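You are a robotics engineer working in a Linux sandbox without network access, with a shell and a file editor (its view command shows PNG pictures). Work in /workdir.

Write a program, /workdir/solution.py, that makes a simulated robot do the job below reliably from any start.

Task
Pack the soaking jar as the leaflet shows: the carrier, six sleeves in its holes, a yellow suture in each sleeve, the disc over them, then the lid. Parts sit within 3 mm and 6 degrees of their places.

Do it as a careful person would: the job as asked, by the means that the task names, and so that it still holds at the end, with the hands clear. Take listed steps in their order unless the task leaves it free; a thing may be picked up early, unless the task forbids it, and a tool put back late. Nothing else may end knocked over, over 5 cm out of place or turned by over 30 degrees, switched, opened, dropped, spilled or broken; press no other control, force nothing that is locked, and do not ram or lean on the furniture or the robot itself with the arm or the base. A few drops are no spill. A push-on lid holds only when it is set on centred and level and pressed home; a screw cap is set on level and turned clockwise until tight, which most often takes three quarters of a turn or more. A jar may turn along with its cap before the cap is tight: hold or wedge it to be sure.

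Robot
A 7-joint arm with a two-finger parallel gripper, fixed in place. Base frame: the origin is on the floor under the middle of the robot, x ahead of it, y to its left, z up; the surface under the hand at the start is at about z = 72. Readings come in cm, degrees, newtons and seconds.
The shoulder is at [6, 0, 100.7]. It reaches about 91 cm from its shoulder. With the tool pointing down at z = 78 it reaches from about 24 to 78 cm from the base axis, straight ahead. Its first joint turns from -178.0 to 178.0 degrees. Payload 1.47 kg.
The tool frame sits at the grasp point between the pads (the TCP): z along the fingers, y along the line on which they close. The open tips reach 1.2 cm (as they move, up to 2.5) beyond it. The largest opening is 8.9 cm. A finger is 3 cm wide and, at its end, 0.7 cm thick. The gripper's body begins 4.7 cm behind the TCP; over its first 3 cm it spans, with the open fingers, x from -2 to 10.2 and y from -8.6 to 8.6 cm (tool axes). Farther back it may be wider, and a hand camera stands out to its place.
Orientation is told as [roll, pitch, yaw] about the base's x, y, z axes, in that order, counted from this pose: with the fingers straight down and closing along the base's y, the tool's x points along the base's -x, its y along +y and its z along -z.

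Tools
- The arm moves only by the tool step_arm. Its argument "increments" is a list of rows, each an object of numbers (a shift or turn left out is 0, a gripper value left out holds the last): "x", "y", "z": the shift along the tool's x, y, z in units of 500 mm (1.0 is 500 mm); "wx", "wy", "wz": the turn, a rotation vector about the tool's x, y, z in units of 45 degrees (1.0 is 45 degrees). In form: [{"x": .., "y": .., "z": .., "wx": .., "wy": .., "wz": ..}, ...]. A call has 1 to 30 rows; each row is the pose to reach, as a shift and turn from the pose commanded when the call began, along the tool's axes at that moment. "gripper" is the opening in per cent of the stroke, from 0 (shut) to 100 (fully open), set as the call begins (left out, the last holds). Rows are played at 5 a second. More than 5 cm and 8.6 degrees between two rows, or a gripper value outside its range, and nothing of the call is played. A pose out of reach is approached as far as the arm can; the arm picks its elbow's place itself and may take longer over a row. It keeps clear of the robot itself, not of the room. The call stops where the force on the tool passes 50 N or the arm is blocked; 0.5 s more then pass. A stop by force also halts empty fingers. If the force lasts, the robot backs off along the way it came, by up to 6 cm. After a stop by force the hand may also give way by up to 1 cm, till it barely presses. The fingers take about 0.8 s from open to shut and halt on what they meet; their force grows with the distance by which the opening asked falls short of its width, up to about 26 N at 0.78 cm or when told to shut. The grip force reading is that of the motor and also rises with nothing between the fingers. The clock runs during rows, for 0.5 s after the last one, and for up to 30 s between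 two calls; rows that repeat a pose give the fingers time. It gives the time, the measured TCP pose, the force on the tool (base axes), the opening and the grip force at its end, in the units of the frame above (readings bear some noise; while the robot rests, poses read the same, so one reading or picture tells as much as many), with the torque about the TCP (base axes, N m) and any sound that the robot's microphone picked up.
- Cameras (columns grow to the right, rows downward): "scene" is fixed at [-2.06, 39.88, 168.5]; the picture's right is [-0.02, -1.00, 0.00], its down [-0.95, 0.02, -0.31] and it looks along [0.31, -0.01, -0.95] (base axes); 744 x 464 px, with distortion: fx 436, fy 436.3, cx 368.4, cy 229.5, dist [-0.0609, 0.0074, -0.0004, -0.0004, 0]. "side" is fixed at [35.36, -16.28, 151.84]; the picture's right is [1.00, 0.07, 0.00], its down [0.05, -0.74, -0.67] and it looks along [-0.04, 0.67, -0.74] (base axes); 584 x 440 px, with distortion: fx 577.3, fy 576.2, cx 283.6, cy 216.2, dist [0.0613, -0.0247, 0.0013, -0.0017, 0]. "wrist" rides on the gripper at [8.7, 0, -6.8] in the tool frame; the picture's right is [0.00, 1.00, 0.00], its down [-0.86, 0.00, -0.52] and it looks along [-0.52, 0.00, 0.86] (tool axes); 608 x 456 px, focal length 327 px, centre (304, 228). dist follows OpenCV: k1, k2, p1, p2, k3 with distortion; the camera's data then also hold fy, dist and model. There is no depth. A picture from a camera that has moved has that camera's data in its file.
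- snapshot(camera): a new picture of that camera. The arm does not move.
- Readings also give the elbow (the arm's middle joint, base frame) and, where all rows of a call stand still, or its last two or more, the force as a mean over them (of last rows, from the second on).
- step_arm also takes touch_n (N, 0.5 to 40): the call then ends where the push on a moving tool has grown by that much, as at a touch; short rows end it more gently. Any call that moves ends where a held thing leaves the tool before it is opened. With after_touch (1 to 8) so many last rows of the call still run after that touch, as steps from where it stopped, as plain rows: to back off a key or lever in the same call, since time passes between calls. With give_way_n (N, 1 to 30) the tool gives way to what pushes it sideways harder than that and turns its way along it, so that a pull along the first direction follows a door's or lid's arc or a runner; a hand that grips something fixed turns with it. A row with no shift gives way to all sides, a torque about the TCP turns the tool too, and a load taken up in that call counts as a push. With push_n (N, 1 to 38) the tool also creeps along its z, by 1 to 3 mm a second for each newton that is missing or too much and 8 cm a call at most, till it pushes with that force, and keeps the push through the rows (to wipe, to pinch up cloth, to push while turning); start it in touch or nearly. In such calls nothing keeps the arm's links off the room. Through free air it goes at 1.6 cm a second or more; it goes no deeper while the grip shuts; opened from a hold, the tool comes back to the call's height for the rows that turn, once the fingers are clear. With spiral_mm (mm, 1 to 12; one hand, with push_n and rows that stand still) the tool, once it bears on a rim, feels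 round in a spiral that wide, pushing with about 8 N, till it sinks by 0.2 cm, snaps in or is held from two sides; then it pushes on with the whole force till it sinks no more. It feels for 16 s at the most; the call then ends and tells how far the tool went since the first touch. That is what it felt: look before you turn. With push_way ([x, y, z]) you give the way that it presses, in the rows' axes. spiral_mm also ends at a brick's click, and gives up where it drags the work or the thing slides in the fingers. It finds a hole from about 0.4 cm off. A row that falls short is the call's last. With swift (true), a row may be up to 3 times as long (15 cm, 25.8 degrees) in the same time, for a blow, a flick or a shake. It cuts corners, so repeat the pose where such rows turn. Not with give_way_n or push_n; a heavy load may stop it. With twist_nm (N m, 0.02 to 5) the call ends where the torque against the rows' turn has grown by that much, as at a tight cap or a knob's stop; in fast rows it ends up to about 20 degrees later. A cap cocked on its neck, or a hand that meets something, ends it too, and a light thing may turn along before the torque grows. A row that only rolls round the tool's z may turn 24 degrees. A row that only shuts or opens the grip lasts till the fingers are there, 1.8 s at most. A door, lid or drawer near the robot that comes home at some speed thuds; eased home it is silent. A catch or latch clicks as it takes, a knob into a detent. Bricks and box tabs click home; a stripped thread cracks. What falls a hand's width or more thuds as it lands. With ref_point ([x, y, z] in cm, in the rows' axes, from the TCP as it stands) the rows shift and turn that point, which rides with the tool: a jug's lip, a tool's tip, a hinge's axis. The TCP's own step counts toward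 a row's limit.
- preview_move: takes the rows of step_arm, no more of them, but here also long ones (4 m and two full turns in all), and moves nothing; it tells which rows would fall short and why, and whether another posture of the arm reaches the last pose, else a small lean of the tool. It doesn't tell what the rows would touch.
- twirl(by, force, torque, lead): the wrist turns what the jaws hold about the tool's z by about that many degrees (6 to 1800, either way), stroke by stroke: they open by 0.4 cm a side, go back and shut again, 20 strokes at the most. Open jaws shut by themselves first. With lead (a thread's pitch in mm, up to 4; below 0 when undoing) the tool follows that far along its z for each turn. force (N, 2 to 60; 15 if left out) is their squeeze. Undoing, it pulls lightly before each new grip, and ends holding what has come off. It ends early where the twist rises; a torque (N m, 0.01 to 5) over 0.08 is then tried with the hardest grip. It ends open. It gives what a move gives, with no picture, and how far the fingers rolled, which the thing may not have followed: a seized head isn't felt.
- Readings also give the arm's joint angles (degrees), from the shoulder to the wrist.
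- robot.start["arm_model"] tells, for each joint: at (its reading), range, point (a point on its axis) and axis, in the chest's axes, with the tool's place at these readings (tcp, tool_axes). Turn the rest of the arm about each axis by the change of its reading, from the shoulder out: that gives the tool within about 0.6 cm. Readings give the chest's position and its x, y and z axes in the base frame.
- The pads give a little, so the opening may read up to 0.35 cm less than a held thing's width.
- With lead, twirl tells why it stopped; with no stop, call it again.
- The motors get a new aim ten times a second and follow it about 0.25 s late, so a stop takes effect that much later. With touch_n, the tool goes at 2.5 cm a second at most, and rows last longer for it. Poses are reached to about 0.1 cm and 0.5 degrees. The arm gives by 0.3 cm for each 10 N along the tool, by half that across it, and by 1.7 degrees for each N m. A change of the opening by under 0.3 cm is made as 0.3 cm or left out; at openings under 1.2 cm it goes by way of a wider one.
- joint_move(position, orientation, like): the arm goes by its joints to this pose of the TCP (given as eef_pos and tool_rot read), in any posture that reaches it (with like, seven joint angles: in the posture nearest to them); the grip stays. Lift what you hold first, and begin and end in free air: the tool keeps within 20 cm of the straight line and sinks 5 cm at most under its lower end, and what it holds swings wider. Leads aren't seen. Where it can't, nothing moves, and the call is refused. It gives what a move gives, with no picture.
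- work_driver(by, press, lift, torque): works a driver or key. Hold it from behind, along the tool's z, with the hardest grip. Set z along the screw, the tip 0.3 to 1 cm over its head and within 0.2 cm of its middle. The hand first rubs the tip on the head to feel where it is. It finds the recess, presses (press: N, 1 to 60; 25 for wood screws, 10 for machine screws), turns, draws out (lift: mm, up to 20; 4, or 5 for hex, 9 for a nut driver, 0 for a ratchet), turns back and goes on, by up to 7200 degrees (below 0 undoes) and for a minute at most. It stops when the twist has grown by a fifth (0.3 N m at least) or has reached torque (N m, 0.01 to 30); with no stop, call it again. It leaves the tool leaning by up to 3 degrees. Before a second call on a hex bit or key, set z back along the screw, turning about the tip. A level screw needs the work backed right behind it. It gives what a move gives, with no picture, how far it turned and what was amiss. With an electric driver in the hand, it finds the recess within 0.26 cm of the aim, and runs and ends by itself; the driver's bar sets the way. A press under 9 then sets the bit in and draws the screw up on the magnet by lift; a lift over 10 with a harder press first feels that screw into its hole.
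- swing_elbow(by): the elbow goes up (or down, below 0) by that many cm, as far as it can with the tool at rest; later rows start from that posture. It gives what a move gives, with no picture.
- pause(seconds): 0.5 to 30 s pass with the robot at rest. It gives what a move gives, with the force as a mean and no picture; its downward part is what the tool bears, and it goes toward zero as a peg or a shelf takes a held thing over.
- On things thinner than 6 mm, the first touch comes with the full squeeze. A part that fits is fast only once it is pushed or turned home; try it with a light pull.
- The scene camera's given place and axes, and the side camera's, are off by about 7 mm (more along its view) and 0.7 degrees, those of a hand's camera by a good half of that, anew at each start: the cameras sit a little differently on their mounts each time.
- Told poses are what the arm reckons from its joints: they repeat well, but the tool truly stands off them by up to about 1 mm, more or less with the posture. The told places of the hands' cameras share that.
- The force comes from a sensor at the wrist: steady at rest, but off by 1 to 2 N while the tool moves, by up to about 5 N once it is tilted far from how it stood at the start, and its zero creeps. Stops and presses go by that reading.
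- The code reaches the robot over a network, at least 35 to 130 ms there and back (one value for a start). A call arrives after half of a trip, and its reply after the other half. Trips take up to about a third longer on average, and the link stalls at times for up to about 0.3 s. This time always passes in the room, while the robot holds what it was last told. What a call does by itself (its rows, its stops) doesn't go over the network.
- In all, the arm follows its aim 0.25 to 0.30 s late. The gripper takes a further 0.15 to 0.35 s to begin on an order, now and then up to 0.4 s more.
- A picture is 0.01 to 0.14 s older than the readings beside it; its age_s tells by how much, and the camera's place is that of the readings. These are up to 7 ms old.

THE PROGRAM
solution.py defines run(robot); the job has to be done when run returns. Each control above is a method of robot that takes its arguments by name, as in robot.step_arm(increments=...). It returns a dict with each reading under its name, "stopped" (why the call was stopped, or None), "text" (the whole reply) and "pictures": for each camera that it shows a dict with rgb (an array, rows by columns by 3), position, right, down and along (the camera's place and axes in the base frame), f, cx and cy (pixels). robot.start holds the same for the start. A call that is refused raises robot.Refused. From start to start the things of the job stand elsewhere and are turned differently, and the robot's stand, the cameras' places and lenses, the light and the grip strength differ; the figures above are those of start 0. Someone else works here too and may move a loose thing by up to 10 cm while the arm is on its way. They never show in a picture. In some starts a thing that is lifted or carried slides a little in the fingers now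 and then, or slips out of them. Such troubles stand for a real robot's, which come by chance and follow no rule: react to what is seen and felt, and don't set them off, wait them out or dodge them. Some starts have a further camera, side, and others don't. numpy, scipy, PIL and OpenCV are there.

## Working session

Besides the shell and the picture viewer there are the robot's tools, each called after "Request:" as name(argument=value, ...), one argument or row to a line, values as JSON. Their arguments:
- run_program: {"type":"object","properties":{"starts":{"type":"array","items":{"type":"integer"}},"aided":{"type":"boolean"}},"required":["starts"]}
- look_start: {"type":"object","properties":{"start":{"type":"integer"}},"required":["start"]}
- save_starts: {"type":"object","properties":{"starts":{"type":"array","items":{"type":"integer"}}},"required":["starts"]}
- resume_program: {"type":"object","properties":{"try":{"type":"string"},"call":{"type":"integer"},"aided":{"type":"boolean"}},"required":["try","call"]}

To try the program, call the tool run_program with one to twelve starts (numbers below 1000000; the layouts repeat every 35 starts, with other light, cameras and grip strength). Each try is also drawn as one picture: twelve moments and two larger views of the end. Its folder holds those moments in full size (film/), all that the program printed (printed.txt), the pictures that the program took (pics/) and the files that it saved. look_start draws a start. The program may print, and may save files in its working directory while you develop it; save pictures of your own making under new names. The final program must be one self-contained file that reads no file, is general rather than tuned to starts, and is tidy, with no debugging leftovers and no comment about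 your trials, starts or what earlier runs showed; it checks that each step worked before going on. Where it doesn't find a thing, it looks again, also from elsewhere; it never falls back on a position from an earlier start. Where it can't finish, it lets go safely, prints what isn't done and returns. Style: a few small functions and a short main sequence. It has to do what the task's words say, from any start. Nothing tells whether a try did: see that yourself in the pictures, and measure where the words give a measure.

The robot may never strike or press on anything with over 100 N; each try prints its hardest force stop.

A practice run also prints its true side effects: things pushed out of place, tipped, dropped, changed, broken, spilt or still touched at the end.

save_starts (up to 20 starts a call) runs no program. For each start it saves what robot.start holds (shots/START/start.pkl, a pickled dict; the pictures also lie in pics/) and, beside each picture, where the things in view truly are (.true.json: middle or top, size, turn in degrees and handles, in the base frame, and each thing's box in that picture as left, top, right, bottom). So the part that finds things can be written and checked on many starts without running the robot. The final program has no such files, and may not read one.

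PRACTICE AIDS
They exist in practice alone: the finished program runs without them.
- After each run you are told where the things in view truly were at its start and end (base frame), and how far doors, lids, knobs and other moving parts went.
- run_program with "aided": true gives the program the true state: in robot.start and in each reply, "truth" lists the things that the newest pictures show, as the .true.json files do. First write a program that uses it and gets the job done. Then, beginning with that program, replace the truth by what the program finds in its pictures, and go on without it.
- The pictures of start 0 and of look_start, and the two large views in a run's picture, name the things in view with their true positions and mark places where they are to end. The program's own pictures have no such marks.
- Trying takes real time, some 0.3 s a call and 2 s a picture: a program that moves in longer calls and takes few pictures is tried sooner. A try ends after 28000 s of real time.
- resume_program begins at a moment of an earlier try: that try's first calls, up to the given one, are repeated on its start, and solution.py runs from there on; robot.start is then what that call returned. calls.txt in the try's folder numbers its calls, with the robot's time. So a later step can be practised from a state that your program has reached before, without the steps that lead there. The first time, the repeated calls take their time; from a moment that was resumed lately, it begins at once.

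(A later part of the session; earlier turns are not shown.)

View /workdir/dev/m.png

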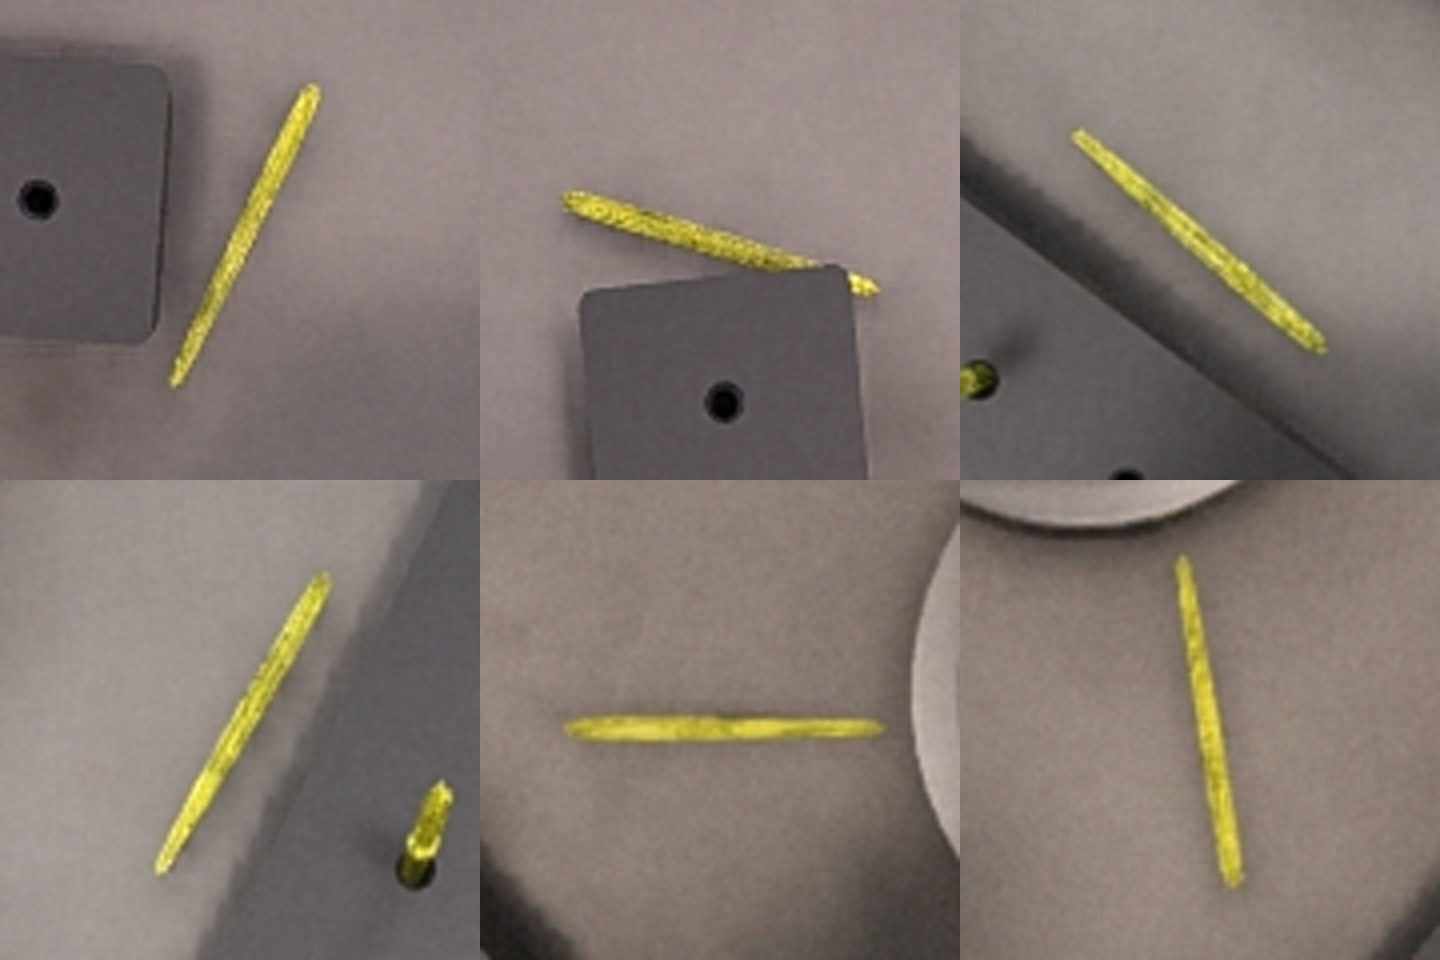

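```bash
cd /workdir; cat dev/core.py | sed -n 1,400p
```

```text
"""Packs the soaking jar: carrier, six sleeves, six sutures, disc, lid.

Everything is found with the wrist camera, by matching the circular edges of the parts.
Lengths are in cm and angles in degrees. The place of a part is the middle of its foot.
The hand's attitude is a heading (where its camera side points) and a lean (toward that side).
"""
from collections import namedtuple
from contextlib import suppress
from copy import copy

import cv2
import numpy as np
from scipy.optimize import least_squares, minimize
from scipy.spatial.transform import Rotation as Rot

TABLE = 72.0
UP = np.array([0, 0, 1.0])
SHOULDER = np.array([6, 0, 100.7])
REACH = 64.9                         # from shoulder to wrist
STROKE = 8.88
DOWN = np.diag([-1, 1, -1])          # the tool's axes where its angles read zero
PINCH = np.array([-1.1, 0, 2.45])    # tool frame: the corner of the pads that takes a part
CAMERA = np.array([8.7, 0, -6.8])    # tool frame

# A circular edge, or six of them on an orbit. Sign: +1 darker inside, -1 brighter inside, 0 either.
Ring = namedtuple('Ring', 'radius height sign channel orbit phase', defaults=('grey', 0, 0))
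# The rings that show a thing, the least clarity that counts as a match, and rings that may show as well.
Look = namedtuple('Look', 'rings least hints', defaults=((),))
Sighting = namedtuple('Sighting', 'clarity place yaw')
# far, near, held: its rings from afar, from straight above and in the hand; body: (radius, height) of
# its outline; grip, width: the height on it where it is taken, and its thickness there; and heights of
# its foot over the table: rest before packing, mouth where it enters its seat, free where it is let go;
# play: the step by which it feels for its seat.
Part = namedtuple('Part', 'name far near body rest held grip width mouth free play', defaults=(None,) * 6)

HOLES = Ring(0.38, 3.25, 1, orbit=2.9)
SLEEVE_FOOT = Ring(0.28, 0.1, -1)
SLEEVE_TOP = Ring(0.46, 5.8, -1), Ring(0.3, 5.8, 1)
SUTURE_RINGS = tuple(Ring(0.22, z, -1, 'yellow') for z in (4.2, 2.8, 5.6))
DISC_PLATE = Ring(3.8, 0.2, 0), Ring(0.19, 0.2, 0, orbit=3.1, phase=30), Ring(0.19, 0.2, 0, orbit=1.9)
RIM_LOOK = Look((Ring(5.28, 7.95, 0), Ring(5.0, 7.95, 0)), 0.3)
JAR_LOOK = Look((Ring(5.25, 0.05, 0), Ring(5.0, 0.6, 0)) + RIM_LOOK.rings, 0.35)
CARRIER_LOOK = Look((Ring(4.67, 3.4, -1), HOLES), 0.45)
LOADED_LOOK = Look(CARRIER_LOOK.rings[:1], 0.5, (Ring(0.34, 11, 0), HOLES, Ring(0.3, 6.3, 1, orbit=2.9), Ring(0.46, 6.3, -1, orbit=2.9)))
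DISC_LOOK = Look((Ring(0.42, 1.6, 1), Ring(1.08, 1.55, 0)) + DISC_PLATE, 0.4)
COVERED_LOOK = Look(DISC_PLATE, 0.35, (Ring(1.08, 1.55, 0), Ring(0.34, 3.6, 0)))
LID_LOOK = Look((Ring(1.21, 6.8, 1), Ring(5.5, 1.0, 0), Ring(4.6, 1.85, 0)), 0.55)
STEM = tuple((0.4, z) for z in np.arange(7, 11.1, 0.5))
WALL = (5.3, 3.4), (5.3, 5.4), (5.3, 7.4), (5.0, 7.4)

CARRIER = Part('carrier', CARRIER_LOOK, CARRIER_LOOK, ((4.7, 0), (4.7, 3.4)) + STEM, 0,
               Look(CARRIER_LOOK.rings, 0.2), grip=8.6, width=0.8, mouth=8, free=0.6, play=0.25)
SLEEVE = Part('sleeve', Look(SLEEVE_TOP + (Ring(0.42, 2.2, 1, 'blue'),), 0.35), Look(SLEEVE_TOP, 0.6),
              ((0.45, 4.2), (0.45, 5), (0.45, 5.8)), 0.6,
              grip=4.9, width=0.85, mouth=4, free=3.1, play=0.18)
SUTURE = Part('suture', Look(SUTURE_RINGS, 0.2), Look(SUTURE_RINGS, 0.6), ((0.4, 4.6), (0.4, 5.4), (0.4, 6.2)), 0.6,
              grip=4.9, width=0.45, mouth=6.9, free=3.1, play=0.28)
DISC = Part('disc', DISC_LOOK, DISC_LOOK, ((3.8, 0.2), (1.1, 1.6)), 0,
            Look(DISC_PLATE[:2], 0.2), grip=0.7, width=2.2, mouth=11.6, free=8, play=0.18)
LID = Part('lid', LID_LOOK, LID_LOOK, ((5.5, 1), (4, 3.5), (1.2, 5.5), (1.2, 7)), 0,
           Look(LID_LOOK.rings[1:], 0.2), grip=5.6, width=2.4, mouth=8, free=7.2, play=0.18)
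JAR = Part('jar', JAR_LOOK, JAR_LOOK, ((5.3, 4), (5.3, 6), (5.3, 8), (5.0, 8)), 0)
# The jar once a part is in it, known by that part's rings.
JAR_WITH = {CARRIER: Part('jar', LOADED_LOOK, LOADED_LOOK, WALL + STEM, CARRIER.free),
            DISC: Part('jar', COVERED_LOOK, COVERED_LOOK, ((5.3, 0), (0.4, 3.6)), DISC.free),
            LID: Part('jar', LID_LOOK, LID_LOOK, LID.body, LID.free)}
PARTS = CARRIER, LID, DISC, JAR, SLEEVE, SUTURE
PINS = SLEEVE, SUTURE
SWEEPS = ((-44, -22, 0, 22), 80), ((52, 30, 8, -14, -36), -80), ((-33, -11, 11, 33), 0)    # bearings, turn of the hand
NUDGES = [(0, 0)] + [(radius, angle) for radius in (1, 2) for angle in (0, 180, 60, 240, 120, 300)]


class Trouble(Exception):
    """A step cannot be done."""


class Slipped(Exception):
    """The held part has left the fingers."""


# ---------------------------------------------------------------- geometry

def unit(angle):
    angle = np.radians(angle)
    return np.stack([np.cos(angle), np.sin(angle), 0 * angle], -1)


def apart(a, b):
    """Horizontal distance."""
    return np.linalg.norm((a - b)[..., :2], axis=-1)


def level(point, z):
    return np.array([point[0], point[1], z])


def bearing(point):
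    return np.degrees(np.arctan2(point[1] - SHOULDER[1], point[0] - SHOULDER[0]))


def unwind(heading, point):
    """The same heading, within half a turn of the arm's direction at that point."""
    return bearing(point) + (heading - bearing(point) + 180) % 360 - 180


def attitude(heading, lean):
    """The tool's axes as columns."""
    cos, sin = np.cos(np.radians(lean)), np.sin(np.radians(lean))
    x, z = cos * unit(heading) + sin * UP, sin * unit(heading) - cos * UP
    return np.c_[x, np.cross(z, x), z]


def outline(part, place):
    return np.vstack([place + height * UP + radius * unit(np.arange(0, 360, 45 if radius < 1 else 6))
                      for radius, height in part.body])


def posture(pinch, axes):
    """The arm's spare reach, and its ease: it steers badly with a straight wrist or an upright upper arm."""
    x, y, z = (pinch - SHOULDER) @ axes - PINCH
    inward = 1 - 7.6 / np.hypot(x, y)
    wrist = axes @ [x * inward, y * inward, z - 24.7]
    reach = np.linalg.norm(wrist)
    spread, rise = np.degrees(np.arcsin([min(1, reach / REACH), wrist[2] / reach]))
    forearm = attitude(bearing(SHOULDER + wrist), spread + rise - 4)[:, 2]
    bend = np.degrees(np.arccos(np.clip(forearm @ axes[:, 2], -1, 1)))
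    return REACH - reach, np.clip(min(bend, 2 * (spread - rise - 7)) / 25, 0, 1)


def clearance(pinch, axes, opening, obstacles):
    """The least distance from the fingers, palm, camera and wrist to the obstacle points."""
    x, y, z = ((obstacles - pinch) @ axes + PINCH).T
    thickness = 0.7 + 0.45 * np.clip(2.5 - z, 0, 9)
    boxes = np.array([[abs(x) - 1.5, (abs(y) - opening / 2 - thickness) * 0.9, z - 2.5],
                      [abs(x) - 2.7, abs(y) - 6, z + 4.7],
                      [abs(x - 6) - 4.5, abs(y) - 1.7, z + 4.7],
                      [abs(x) - 6, abs(y) - 5, z + 7.5]])
    return (np.linalg.norm(np.maximum(boxes, 0), axis=1) + np.minimum(boxes.max(1), 0)).min()


def viewpoint(target, axes, height, angle):
    """Where the pinch goes, at that height, to see the target at that angle from the tool's z."""
    ray = axes @ [-np.sin(np.radians(angle)), 0, np.cos(np.radians(angle))]
    point = target - axes @ (CAMERA - PINCH)
    return point + ray * (height - point[2]) / ray[2]


# ---------------------------------------------------------------- vision

class View:
    """A picture of the wrist camera in which rings can be matched."""

    def __init__(self, picture, mount):
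        self.told = np.array(picture['position']), np.c_[picture['right'], picture['down'], picture['along']]
        self.focal, self.middle = picture['f'], np.array([picture['cx'], picture['cy']])
        self.remount(mount)
        rgb = cv2.GaussianBlur(picture['rgb'].astype(np.float32), (0, 0), 0.7)
        red, green, blue = cv2.split(rgb * np.float32(110 / np.median(rgb[:len(rgb) // 2], axis=(0, 1))))
        self.channels = dict(grey=(red + green + blue) / 3, blue=np.maximum(blue - (red + green) / 2 - 15, 0),
                             yellow=np.maximum(np.minimum(red, green) - 1.25 * blue - 3, 0))

    def remount(self, mount):
        """Corrects the camera's told pose by a shift and a turn along its own axes."""
        origin, axes = self.told
        self.origin = origin + axes @ mount[:3]
        self.axes = axes @ Rot.from_rotvec(mount[3:], degrees=True).as_matrix()

    def turned(self, turn, pivot):
        """The same picture, had the camera and all it shows been turned about the pivot."""
        view = copy(self)
        view.origin, view.axes = pivot + turn @ (self.origin - pivot), turn @ self.axes
        return view

    def project(self, points):
        local = (points - self.origin) @ self.axes
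        return local[..., :2] / local[..., 2:] * self.focal + self.middle

    def hide(self, points):
        """Leaves out of all matches what lies behind these points' hull."""
        for channel in self.channels.values():
            cv2.fillConvexPoly(channel, cv2.convexHull(self.project(points).astype(np.int32)), np.nan)

    def sample(self, channel, places, offsets):
        """The picture's value at each place plus each offset."""
        a = np.float32((places - self.origin) @ self.axes).T[:, :, None]
        b = np.float32(offsets @ self.axes).T[:, None]
        scale = np.float32(self.focal) / (a[2] + b[2])
        u, v = ((a[i] + b[i]) * scale + np.float32(self.middle[i]) for i in (0, 1))
        return cv2.remap(self.channels[channel], u, v, cv2.INTER_LINEAR, borderValue=np.nan)

    def steps(self, ring, places, yaw, gap, count, skew=0):
        """Brightness steps across a ring (along it, with a skew of 90), in twelve arcs of count probes."""
        turn = (np.arange(12 * count) + 0.5) * 30 / count
        angle = turn * 6 if ring.orbit else turn
        edge = ring.orbit * unit(yaw + ring.phase + turn // 60 * 60) + ring.radius * unit(angle) + ring.height * UP
        outer, inner = (self.sample(ring.channel, places, edge + side * unit(angle + skew)) for side in (gap, -gap))
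        return (outer - inner).reshape(-1, 12, count)

    def strength(self, ring, *probes):
        """Peaks sharply where the ring lies on an edge."""
        arcs = self.steps(ring, *probes).mean(2)
        return np.nan_to_num(np.arcsinh((arcs * ring.sign if ring.sign else abs(arcs)) / 2)).mean(1)

    def clarity(self, ring, *probes):
        """Near 1 where the whole ring shows, however faintly; near 0 on anything else."""
        across, along = self.steps(ring, *probes), self.steps(ring, *probes, 90)
        energy = (across ** 2 + along ** 2).mean(2) + 2
        across, along = across.mean(2), along.mean(2)
        return np.nan_to_num((across * (abs(across) * ring.sign if ring.sign else across) - along ** 2) / energy).mean(1)

    def shows(self, ring, place, yaw=0):
        """The clarity of one ring at one place."""
        return self.clarity(ring, place[None], yaw, 0.8 * self.pixel(place), 8)[0]

    def patch(self, channel, point, *radii):
        """The picture's values on circles round a point."""
        return self.sample(channel, point[None], np.vstack([radius * unit(np.arange(0, 360, 30)) for radius in radii]))[0]

    def pixel(self, place):
        """The width of a pixel at a place."""
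        return np.linalg.norm(place - self.origin) / self.focal

    def refine(self, look, place, blur=0.15, free_height=False):
        """The best match near a place."""
        rings, ray = look.rings + look.hints, (place - self.origin) / (place - self.origin)[2]
        shifted = lambda pose: place + [pose[0], pose[1], 0] + (3 * pose[3] * ray if free_height else 0)
        cost = lambda pose, gap: -sum(self.strength(ring, shifted(pose)[None], 20 * pose[2], gap, 8)[0] for ring in rings)
        pose = min((np.array([0, 0, yaw / 20, 0]) for yaw in range(0, 60, 3)), key=lambda pose: cost(pose, 0.15))
        for gap in (blur, 0.8 * self.pixel(place)):
            simplex = pose + gap * np.eye(5, 4, -1)
            pose = minimize(cost, pose, gap, 'Nelder-Mead', options=dict(initial_simplex=simplex, xatol=0.005, fatol=0.01)).x
        shown = [self.shows(ring, shifted(pose), 20 * pose[2]) for ring in look.rings]
        return Sighting((np.mean(shown) + min(shown)) / 2, shifted(pose), 20 * pose[2])

    def search(self, look, near, span, most=1, free_height=False):
        """The best matches within span of a place and at its height, the clearest first."""
        pitch = min(0.2, span / 10)
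        steps, blur = np.arange(-span, span + 0.01, pitch), 0.8 * max(pitch, self.pixel(near))
        places = near + np.stack(np.broadcast_arrays(steps[:, None], steps, 0), -1).reshape(-1, 3)
        rough = np.zeros(len(places))
        for ring in (ring for ring in look.rings + look.hints if not ring.orbit):
            batches = np.array_split(places, 1 + len(places) // 1000)
            rough += np.concatenate([self.clarity(ring, batch, 0, blur, 3) for batch in batches])
            best = np.argsort(-rough)[:max(1000, len(places) // 8)]
            places, rough = places[best], rough[best]
        found = []
        while len(places) and len(found) < most:
            found.append(self.refine(look, places[0], blur, free_height))
            places = places[apart(places, places[0]) > min(1.5, span / 3)]
        return sorted(found, key=lambda sighting: -sighting.clarity)


def foot_offset(view, foot, heading):
    """How far ahead of its supposed place the foot of a held sleeve shows; 0 if it does not show."""
    ahead = np.arange(-1.4, 1.4, 0.03)
    places = foot + ahead[:, None] * unit(heading)
    match = np.max([view.clarity(SLEEVE_FOOT, places + aside * unit(heading + 90), 0, 0.05, 4) for aside in (-0.1, 0, 0.1)], 0)
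    return ahead[match.argmax()] if match.max() > 0.55 else 0


def hole_place(carrier, angle):
    """The carrier's hole that lies nearest to that direction from its middle."""
    return carrier.place + HOLES.orbit * unit(carrier.yaw + 60 * round((angle - carrier.yaw) / 60))


def fit_mount(mount, shots):
    """The camera's error on its mount, from (view, sighting) pairs of the carrier at rest."""
    last = shots[-1][1]
    marks = []
    for view, seen in shots:
        for hole in last.yaw + np.arange(0, 360, 60):
            found = view.refine(Look((HOLES._replace(orbit=0),), 0), hole_place(seen, hole))
            if found.clarity > 0.7:
                marks.append((view, hole, view.project(found.place + HOLES.height * UP)))

    def misses(guess):
        for view, _ in shots:
            view.remount(guess[:6])
        carrier = Sighting(1, level(guess[6:], TABLE + HOLES.height), guess[8])
        return np.r_[np.ravel([view.project(hole_place(carrier, hole)) - pixel for view, hole, pixel in marks]), guess[:6] / 2]

    fit = least_squares(misses, np.r_[mount, last.place[:2], last.yaw], loss='soft_l1', f_scale=0.5)
    return fit.x[:6], np.median(abs(fit.fun)) if len(marks) > 20 else np.inf


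# ---------------------------------------------------------------- the arm

class Hand:
    """Moves the tip: the pinch, or the foot of the part that is held."""

    def __init__(self, robot):
        self.robot, self.mount = robot, np.zeros(6)
        self.held, self.tip = None, PINCH
        self.upright = 0    # the lean at which the held part stands upright
        self.read(robot.start)

    def read(self, reply):
        self.tcp, self.opening = np.array(reply['eef_pos'], float), reply['grip_width']
        self.axes = Rot.from_euler('xyz', reply['tool_rot'], degrees=True).as_matrix() @ DOWN
        self.heading = unwind(np.degrees(np.arctan2(self.axes[1, 0], self.axes[0, 0])), self.tcp)
        self.lean = np.degrees(np.arcsin(self.axes[2, 0]))
        self.twist, stopped = reply['joint angles'][2], reply.get('stopped')
        if self.held and (self.opening < 0.2 or 'left the tool' in (stopped or '')):
            trace('EVENT slip', self.held.name, self.at)
            self.held, self.tip = None, PINCH
            raise Slipped
        return stopped

    @property
    def at(self):
        return self.tcp + self.axes @ self.tip

    def row(self, point, heading, lean):
        axes = attitude(heading, lean)
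        shift = (point - axes @ self.tip - self.tcp) @ self.axes / 50
        turn = Rot.from_matrix(self.axes.T @ axes).as_rotvec(degrees=True) / 45
        return dict(zip(('x', 'y', 'z', 'wx', 'wy', 'wz'), map(float, np.r_[shift, turn])))

    def move(self, point, heading, lean, step=3.5, **options):
        """Goes there in a straight line; returns why it was stopped, if it was."""
        for _ in range(3):
            start, end = np.r_[self.at, self.heading, self.lean], np.r_[point, unwind(heading, point), lean]
            count = 1 + int(max(np.linalg.norm(point - self.at) / step, np.linalg.norm((end - start)[3:]) / 7))
            rows = [self.row(pose[:3], *pose[3:]) for pose in np.linspace(start, end, count + 1)[1:29]]
            stopped = self.read(self.robot.step_arm(increments=rows + rows[-1:] * 2, **options))
            if stopped or len(rows) == count:
                return stopped

    def travel(self, point, heading, lean):
        """Goes to a pose through free air, and sees to it that the arm is not twisted there."""
        for attempt in range(3):
            if attempt or abs(self.twist) > 45:
                self.straighten(unwind(heading, point) - bearing(point))
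            self.move(point, heading, lean)
            arrived = np.linalg.norm(self.at - point) < 1 and self.axes[:, 2] @ attitude(heading, lean)[:, 2] > 0.998
            if arrived and (attempt or abs(self.twist) < 70):
                return
            trace('EVENT travel', arrived, self.twist, self.at - point)
        raise Trouble('the arm cannot reach far enough')

    def settle(self, point, heading, lean, **options):
        """Like move, but corrects what is left."""
        for _ in range(3):
            stopped = self.move(point, heading, lean, **options)
            if stopped or apart(self.at, point) < 0.05:
                return stopped

    def rise(self, height):
        if height > self.at[2] + 0.3:
            self.move(level(self.at, height), self.heading, self.lean, step=2)

    def straighten(self, side):
        """Brings the elbow back over the line from shoulder to hand, from which it drifts."""
        self.rise(TABLE + 20)
        toward, turn = bearing(self.at), np.copysign(70, side)
        axes = attitude(toward + turn, self.lean)
        position = level(SHOULDER + 56 * unit(toward), TABLE + 21) - axes @ self.tip
        angles = Rot.from_matrix(axes @ DOWN).as_euler('xyz', degrees=True)
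        was = self.twist
        with suppress(self.robot.Refused):
            self.read(self.robot.joint_move(position=position.tolist(), orientation=angles.tolist(),
                                            like=[toward, 20, 0, 100, 0, 60, -turn]))
        trace('EVENT straighten' if abs(self.twist) > 25 else 'straighten', was, self.twist)

    def open(self, opening):
        self.held, self.tip = None, PINCH
        self.read(self.robot.step_arm(increments=[dict(x=0.0)], gripper=100 * opening / STROKE))

    def grasp(self, part, foot):
        """Shuts the fingers; tells whether the part is between them."""
        self.open(0)
        trace('gripped', part.name, self.opening)
        if abs(self.opening - part.width) > 0.35:
            self.open(part.width + 1.2)
            return False
        self.held, self.tip = part, (foot - self.tcp) @ self.axes * [1, 0, 1]
        self.upright = self.lean
        return True

    def look(self):
        view = View(self.robot.snapshot(camera='wrist')['pictures']['wrist'], self.mount)
        end = 2.6 - 1.3 * (self.opening / STROKE) ** 2
        for side in (1, -1):
            finger = np.array([[x, side * (self.opening / 2 + y), z] for x in (-1.6, 1.6)
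                               for y, z in ((0, end), (0.9, end), (0, -3), (2.5, -3))])
            view.hide(self.tcp + finger @ self.axes.T)
        if self.held:
            self.measure_held(view)
        return view

    def measure_held(self, view):
        """Finds the foot of the held part, as it may have slid in the fingers, and hides the part in the view."""
        part, axes = self.held, attitude(self.heading, self.upright)
        view = view.turned(axes @ self.axes.T, self.at)
        if part in PINS:
            ahead = foot_offset(view, self.at, self.heading) if part is SLEEVE and self.upright < 32 else 0
            shift = ahead * unit(self.heading)
            trace('held', part.name, ahead, self.opening)
        else:
            seen = view.search(part.held, self.at, 0.7, free_height=True)[0]
```

```bash
cd /workdir; cat dev/core.py | sed -n 401,800p; cat dev/harness.py; cat dev/build.sh; cat dev/x_drop.py; cat dev/ev.py
```

```text
            shift = (seen.place - self.at) * (seen.clarity > part.held.least)
            trace('held', part.name, seen, (seen.place - self.at) @ attitude(self.heading, 0), self.opening)
        view.hide(np.vstack([outline(part, self.at), self.at]))
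        size = np.linalg.norm(shift[:2])
        trust = size ** 2 / (size ** 2 + 0.15 ** 2) if size < 1.2 else 0
        if size > 0.35: trace('EVENT slid', part.name, shift @ attitude(self.heading, 0))
        self.tip = self.tip + trust * shift @ axes
        if part in PINS:
            self.upright -= np.degrees(trust * ahead / part.grip)


# ---------------------------------------------------------------- the job

class Bench:
    """What is known of the things on the table, and the steps of the job."""

    def __init__(self, robot):
        self.hand = Hand(robot)
        scene = robot.start['pictures']['scene']
        origin, along = np.array(scene['position']), np.array(scene['along'])
        self.middle = bearing(origin + along * (TABLE - origin[2]) / along[2])
        self.known = {part: [] for part in PARTS}    # sightings of what stands on the table
        self.vessel, self.jar = JAR, None            # how the jar looks now, and where it was last seen
        self.vacant = {}                             # the holes that still lack a sleeve, a suture
        self.homes = {}                              # where each kind of part was last taken from

    def obstacles(self, but):
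        """Points on all things, but the one at that place."""
        return np.vstack([outline(part, seen.place) for part, sightings in self.known.items()
                          for seen in sightings if apart(seen.place, but) > 1.5] + [level(SHOULDER, TABLE)])

    def safe_height(self):
        return TABLE + (9.5 if self.hand.held is CARRIER else 12.8)

    # ------------------------------------------------------------ looking

    def sweep(self, bearings, turn):
        """Pictures of the table from high up."""
        self.hand.rise(TABLE + 20)
        for toward in self.middle + np.array(bearings):
            self.hand.travel(level(SHOULDER + 57 * unit(toward), TABLE + 26), toward + turn, 31)
            yield self.hand.look()

    def note(self, part, sightings):
        """Keeps those sightings that are clear and do not lie inside another thing."""
        for seen in sorted(sightings, key=lambda seen: -seen.clarity):
            room = lambda other: part.body[0][0] + other.body[0][0] + (1.2 if other is part else -0.5)
            free = all(apart(seen.place, known.place) > room(other) for other in self.known for known in self.known[other])
            if seen.clarity > part.far.least and free and len(self.known[part]) < (8 if part in PINS else 1):
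                self.known[part].append(seen)

    def survey(self, parts, sweep):
        """Notes where these parts seem to stand."""
        views = list(self.sweep(*sweep))
        for part in parts:
            self.known[part] = []
            self.note(part, [seen for view in views
                             for seen in view.search(part.far, level(view.origin, TABLE + part.rest), 32, 9 if part in PINS else 3)])
            trace('survey', part.name, np.array([seen.clarity for seen in self.known[part]]))

    def locate(self, parts):
        """Surveys the table, further round while a part is missing."""
        for sweep in SWEEPS:
            self.survey(parts, sweep)
            parts = [part for part in parts if not self.known[part]]
            if not parts:
                return
        raise Trouble('cannot find the ' + parts[0].name)

    def candidates(self, part):
        """Places where such a part may stand: those known, then those of new surveys. One passed over is forgotten."""
        for sweep in (None,) + SWEEPS:
            if sweep:
                self.survey([part], sweep)
            while self.known[part]:
                yield self.known[part][0].place
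                del self.known[part][0]

    def view(self, target, heading, lean=20, angle=20):
        """A close picture of a place, from just above all that stands on the table."""
        hand, top = self.hand, self.safe_height()
        hand.rise(top)
        for turn in np.linspace(unwind(heading, target) - bearing(target), 0, 15):
            axes = attitude(bearing(target) + turn, lean)
            hang = axes @ (hand.tip - PINCH)
            pinch = viewpoint(target, axes, top - hang[2], angle)
            if posture(pinch, axes)[0] > 3:
                break
        hand.travel(pinch + hang, bearing(target) + turn, lean)
        return hand.look()

    def calibrate(self):
        """Measures how the camera sits on the hand, from pictures of the carrier from all sides."""
        for _ in range(3):
            self.locate([CARRIER])
            seen, shots = self.known[CARRIER][0], []
            for turn, lean, angle in ((135, 6, 36), (90, 36, 36), (50, 10, 12), (-50, 10, 36), (-90, 25, 12), (-135, 6, 25)):
                view = self.view(seen.place + 3 * UP, bearing(seen.place) + turn, lean, angle)
                seen = view.search(CARRIER.near, level(seen.place, TABLE), 12, 3, free_height=True)[0]
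                if seen.clarity < CARRIER.near.least:
                    break
                shots.append((view, seen))
            else:
                mount, miss = fit_mount(self.hand.mount, shots)
                trace('mount', mount, miss)
                if miss < 0.6:
                    self.hand.mount = mount
                    return
        raise Trouble('cannot calibrate the camera')

    def find_jar(self, *pose):
        """Looks at the jar from close by, searching for it if it has been moved."""
        for place in self.candidates(self.vessel):
            view = self.view(level(place, TABLE + 4), *pose)
            seen = view.search(self.vessel.near, place, 1.5, 3)[0]
            trace('jar', seen, seen.place - place, np.array([view.shows(r, seen.place, seen.yaw) for r in self.vessel.near.rings + self.vessel.near.hints]))
            if seen.clarity > self.vessel.near.least:
                self.known[self.vessel], self.jar = [seen], level(seen.place, TABLE)
                return view
            trace('EVENT jar gone')
        raise Trouble('cannot find the jar')

    def see_holes(self, view):
        """Notes which holes are dark, so lack a sleeve, and which show no yellow."""
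        carrier, self.vacant = self.known[self.vessel][0], {SLEEVE: [], SUTURE: []}
        for angle in carrier.yaw + np.arange(0, 360, 60):
            hole = hole_place(carrier, angle)
            if view.patch('grey', hole + 3.1 * UP, 0.08, 0.16, 0.22).mean() < 0.42 * np.median(view.patch('grey', hole + 3.4 * UP, 0.9)):
                self.vacant[SLEEVE].append(angle)
            if np.percentile(view.patch('yellow', hole + 6.3 * UP, 0.08, 0.16, 0.22), 75) < 6:
                self.vacant[SUTURE].append(angle)

    # ------------------------------------------------------------ handling

    def aim(self, pinch, lean, opening, obstacles, top):
        """The heading with most room to work at a place, and a mark for it."""
        obstacles = np.vstack([obstacles[apart(obstacles, pinch) < 16], level(pinch, 0)])

        def mark(turn):
            axes = attitude(bearing(pinch) + turn, lean)
            reach, ease = np.min([posture(pose, axes) for pose in (pinch, level(pinch, top))], 0)
            room = clearance(pinch, axes, opening, obstacles)
            return min(0.5, room, reach - 0.5, 0.2 + reach / 10, 0.25 + ease / 4) - abs(turn) / 1500

        best, turn = max((mark(turn), turn) for turn in range(-140, 141, 5))
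        return best, bearing(pinch) + turn

    def aim_put(self, part, goal, lean):
        return self.aim(goal + part.grip * UP, lean, part.width + 0.6, self.obstacles(goal), self.safe_height() + part.grip)

    def plan(self, part, place):
        """The heading to take a part with, and the lean for its whole carry."""
        plans, obstacles, goal = [], self.obstacles(place), self.goal(part)
        for lean in range(15, 43, 3):
            mark, heading = self.aim(place + part.grip * UP, lean, part.width + 1.2, obstacles, self.safe_height() + part.grip)
            plans.append((min(mark, self.aim_put(part, goal, lean)[0]) - abs(lean - 21) / 120, heading, lean))
        trace('plan', np.array(max(plans)))
        return max(plans)[1:]

    def goal(self, part):
        """Where the foot of the next such part is to be let go."""
        if part not in PINS:
            return level(self.jar, TABLE + part.free)
        if not self.vacant[part]:
            raise Trouble('no hole seems free for the ' + part.name)
        farthest = max(self.vacant[part], key=lambda angle: unit(angle) @ unit(self.middle))
        return level(hole_place(self.known[self.vessel][0], farthest), TABLE + part.free)

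    def grip(self, part, place):
        """Grips the part that stands at a place; tells whether it has it."""
        hand, pinch, (heading, lean) = self.hand, place + part.grip * UP, self.plan(part, place)
        hand.open(part.width + 1.2)
        hand.travel(level(pinch, hand.at[2]), heading, lean)
        stopped = hand.move(pinch + 2 * UP, heading, lean, touch_n=6) or hand.settle(pinch, heading, lean, touch_n=6)
        trace('EVENT missed' if stopped else 'at', part.name, stopped, hand.at - pinch)
        self.homes[part] = place
        return not stopped and hand.grasp(part, place)

    def take(self, part):
        """Finds a part, looks at it closely and grips it."""
        for place in self.candidates(part):
            view = self.view(place + part.grip * UP / 2, self.plan(part, place)[0])
            seen = view.search(part.near, place, 1.2, 2)[0]
            trace('take', part.name, seen, seen.place - place)
            if seen.clarity > part.near.least:
                if part in PINS:
                    self.note(part, view.search(part.far, place, 4, 3))
                if self.grip(part, seen.place):
                    del self.known[part][0]
                    return
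            trace('EVENT not there', part.name, seen)
        raise Trouble('cannot find or grip the ' + part.name)

    def lower(self, goal, mouth, heading, overshoot):
        """Lowers the held part's foot to the goal, feeling round if it meets an edge. Tells whether it got there."""
        hand, lean = self.hand, self.hand.upright
        hand.travel(level(goal, hand.at[2]), heading, lean)
        for radius, angle in NUDGES:
            spot = goal + radius * hand.held.play * unit(heading + angle)
            stopped = hand.settle(level(spot, mouth + 0.9), heading, lean, touch_n=4)
            trace('above', hand.held.name, stopped, hand.at - goal, goal)
            if not stopped:
                stopped = hand.move(spot - overshoot * UP, heading, lean, step=0.3, touch_n=3)
            trace('down', hand.held.name, bool(stopped), hand.at - goal, hand.opening)
            if hand.at[2] < goal[2] - 0.45:
                break
            if hand.at[2] < goal[2] + 0.45 or hand.held is SUTURE and goal[2] + 1.4 < hand.at[2] < mouth - 1:
                return True
            trace('EVENT blocked', hand.held.name, hand.at - goal)
            hand.rise(max(hand.at[2] + 0.5, mouth + 0.9))
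        return False

    def put(self, part):
        """Brings the held part to its seat and lets go."""
        hand, lean = self.hand, self.hand.upright
        for _ in range(3):
            heading = self.aim_put(part, self.goal(part), lean)[1]
            view = self.find_jar(heading, *((20, 20) if part in PINS else (lean, 11)))
            goal = self.goal(part)
            if part is LID:
                rim = view.search(RIM_LOOK, self.jar, 0.4)[0]
                trace('rim', rim, rim.place - self.jar)
                goal = level(rim.place, goal[2]) if rim.clarity > RIM_LOOK.least else goal
            heading = self.aim_put(part, goal, lean)[1]
            if self.lower(goal, TABLE + part.mouth, heading, 0 if part in PINS else 1):
                if part is LID:
                    hand.move(goal - UP, heading, lean, step=0.3, touch_n=8)
                hand.open(max(1.25, part.width + 0.6))
                return
        raise Trouble('the %s does not go in' % part.name)

    def is_packed(self, part):
        """Looks whether the part is in its seat; for sleeves and sutures, whether all six are."""
        if part in PINS:
            self.see_holes(self.find_jar(self.hand.heading))
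            trace('done', part.name, len(self.vacant[part]))
            return not self.vacant[part]
        view, vessel = self.view(self.jar + 4 * UP, self.hand.heading), JAR_WITH[part]
        seen = view.search(vessel.near, self.goal(part), 1.5, 3)[0]
        rim = view.search(RIM_LOOK, self.jar, 0.4)[0]
        trace('done', part.name, seen, seen.place - self.goal(part), np.array([view.shows(r, seen.place, seen.yaw) for r in vessel.near.rings + vessel.near.hints]), rim)
        if seen.clarity < vessel.near.least or apart(seen.place, self.jar) > 0.7:
            return False
        del self.known[self.vessel]
        self.vessel, self.known[vessel] = vessel, [seen]
        if part is CARRIER:
            self.see_holes(view)
        return True

    def centre_carrier(self):
        """The carrier has some play in the jar: shifts it to the middle."""
        hand = self.hand
        for _ in range(3):
            rim = self.find_jar(hand.heading).search(RIM_LOOK, self.jar, 0.4)[0]
            place = level(self.jar, TABLE + CARRIER.free)
            trace('centre', rim, place - rim.place)
            if apart(rim.place, place) < 0.15 or rim.clarity < RIM_LOOK.least:
                return
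            trace('EVENT centre', place - rim.place)
            if self.grip(CARRIER._replace(grip=10.1), place):
                hand.settle(level(rim.place, place[2] + 0.3), hand.heading, hand.lean, touch_n=6)
                hand.move(level(rim.place, place[2] - 0.1), hand.heading, hand.lean, step=0.2, touch_n=3)
                hand.open(CARRIER.width + 1.2)

    def pack(self, part):
        for _ in range(14 if part in PINS else 5):
            try:
                if part is LID:
                    self.centre_carrier()
                self.take(part)
                self.put(part)
            except Slipped:
                print('The %s slipped out of the fingers.' % part.name)
            if self.is_packed(part):
                return
        raise Trouble('the %s will not stay in its place' % part.name)

    def stand_clear(self):
        """Sets down what is still held where it was taken from, and lifts the hand."""
        hand = self.hand
        try:
            if hand.held:
                home = self.homes[hand.held]
                hand.rise(self.safe_height())
                self.lower(home + 0.3 * UP, home[2] + 2.2, hand.heading, 0.3)
                hand.open(hand.held.width + 1.2)
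        except Slipped:
            pass
        hand.rise(TABLE + 22)


def run(robot):
    bench = Bench(robot)
    steps = [CARRIER, SLEEVE, SUTURE, DISC, LID]
    try:
        bench.calibrate()
        bench.locate(PARTS)
        bench.jar = bench.known[JAR][0].place
        while steps:
            bench.pack(steps[0])
            steps.pop(0)
    except (Trouble, robot.Refused) as trouble:
        print('Stopped: %s. Not done: %s.' % (trouble, ', '.join(part.name for part in steps)))
    bench.stand_clear()


# ---- DEV HARNESS (logs only)
import pickle as _pk, sys as _sys, time as _time, traceback as _tb
np.set_printoptions(precision=2, suppress=True, linewidth=200)
_LOG, _ST = [], {}
_N = dict(carrier='suture carrier', jar='glass soaking jar', disc='hold-down disc', lid='domed lid', sleeve='needle sleeve', suture='suture hank')
def _f(a):
    if isinstance(a, Sighting): return '<%.2f %s %.1f>' % (a.clarity, a.place, a.yaw)
    if isinstance(a, (float, np.floating)): return '%.2f' % a
    return str(a)[:150]
def trace(*a):
    line = '%6.1f #%d c%d ' % (_ST.get('t', 0), len(_LOG) - 1, _ST.get('n', 0)) + ' '.join(map(_f, a))
    if _LOG: _LOG[-1]['notes'].append(a); _LOG[-1]['tag'] += ' ' + ' '.join(x for x in a[:2] if isinstance(x, str))
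    _ST['out'].write(line + '\n')
    if str(a[0]).startswith('EVENT'): print(line)
class _Robot:
    def __init__(s, r): s.r = r; s.start = r.start; s.Refused = r.Refused
    def __getattr__(s, n):
        def call(**k):
            rep = getattr(s.r, n)(**k); _ST['n'] = _ST.get('n', 0) + 1; _ST['t'] = rep.get('time', _ST.get('t', 0)); _ST['rep'] = rep
            if 'joint angles' in rep: _ST['j'].write('c%d %s %s %s %s %s\n' % (_ST['n'], n, rep['joint angles'], rep['elbow'], rep['eef_pos'], rep['ft_force']))
            if n == 'snapshot':
                h = _ST['hand']
                _LOG.append(dict(tag='', notes=[], pic=dict(rep['pictures'][k['camera']]), truth=rep.get('truth'), p=h.tcp, R=h.axes, w=h.opening, h=h.heading, t=h.lean, tip=h.tip, mount=h.mount, time=_ST['t']))
            elif rep.get('stopped') and 'as much as was asked' not in rep['stopped']: trace('EVENT stop', rep['stopped'][:70], rep['eef_pos'], rep['ft_force'])
            if n != 'snapshot' and 'sound' in rep['text']: trace('EVENT', [l for l in rep['text'].split('\n') if 'sound' in l])
            return rep
        return call
_init, _run = Hand.__init__, run
def _hi(s, r): _ST['hand'] = s; _init(s, r)
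Hand.__init__ = _hi
def run(robot):
    _LOG.clear(); _ST.clear(); _ST['out'] = open('out.txt', 'w', buffering=1); _ST['j'] = open('joints.txt', 'w', buffering=1); t0 = _time.time()
    try: _run(_Robot(robot))
    except Exception: print(_tb.format_exc()[-900:])
    finally:
        for l in _LOG: l['notes'] = [tuple(tuple(x) if isinstance(x, tuple) else x for x in a) for a in l['notes']]
        _pk.dump(_LOG, open('log.pkl', 'wb')); print('real %.0f s, %d pictures' % (_time.time() - t0, len(_LOG)))
cd /workdir && cat dev/core.py dev/harness.py $1 > solution.py && python3 -c "import solution"

def _run(robot):
    b=Bench(robot); h=b.hand; rng=np.random.default_rng(int(robot.start['eef_pos'][0]*100))
    b.calibrate(); b.locate(PARTS); b.jar=b.known[JAR][0].place
    b.goal=lambda part: level(b.jar,75)
    for part in (SLEEVE,)*4+(SUTURE,)*3:
        b.take(part); lift=rng.uniform(3,8)
        h.move(h.at+lift*UP+np.r_[rng.normal(0,.15,2),0],h.heading,h.lean)
        h.held=None; r=h.row(h.at+5*UP,h.heading,h.lean)
        h.read(robot.step_arm(increments=[{k:v*f for k,v in r.items()} for f in (.2,.4,.6,.8,1)],gripper=15)); h.tip=PINCH
        trace('drop',part.name,lift)
    T={}
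    for sw in SWEEPS[:2]:
        for v in b.sweep(*sw):
            trace('sweep')
            for t in _LOG[-1]['truth']:
                if t['name'] in('needle sleeve','suture hank'): T[tuple(t['centre'])]=t
    for c,t in T.items():
        if t.get('tilt',0)>20:
            print(t['name'],c,t['tilt'],t['yaw'],t['foot_top_z']); c=np.array(c)
            if c[2]<70 or c[2]>80: continue
            for turn,lean,angle in((50,20,20),(-50,25,5)):
                b.view(c,bearing(c)+turn,lean,angle); trace('lying',t['name'],c)
import sys,pickle,glob,re; sys.path.insert(0,'dev')
from core import *
np.set_printoptions(precision=2,suppress=True,linewidth=200)
N=dict(carrier='suture carrier',jar='glass soaking jar',disc='hold-down disc',lid='domed lid',sleeve='needle sleeve',suture='suture hank')
HALF=dict(carrier=5.5,jar=4,disc=.8,lid=3.5,sleeve=2.9,suture=3.1)
M=pickle.load(open('dev/mounts.pkl','rb'))
class FakeRobot:
    def __init__(s,l): s.l=l
    def snapshot(s,camera): return dict(pictures=dict(wrist=s.l['pic']))
def view(l):
    h=Hand.__new__(Hand); h.robot=FakeRobot(l); h.mount=l['mount']; h.opening=l['w']; h.tcp=l['p']; h.axes=l['R']; h.tip=PINCH; h.held=None; return h.look()
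def logs(pat,tag=''):
    for d in sorted(glob.glob('runs/'+pat)):
        if d=='runs/008_start15' or not glob.glob(d+'/log.pkl'): continue
        L=pickle.load(open(d+'/log.pkl','rb'))
        for i,l in enumerate(L):
            l['id']='%s#%d'%(d[5:].replace('start',''),i); l['all']=L; l['i']=i
            if d in M: l['mount']=M[d]
            if re.search(tag,l['tag']): yield l
def tr(l,n): return [t for t in l['truth'] or [] if t['name']==N[n]]
def foot(t,n): return np.array(t['centre'])-HALF[n]*UP
```

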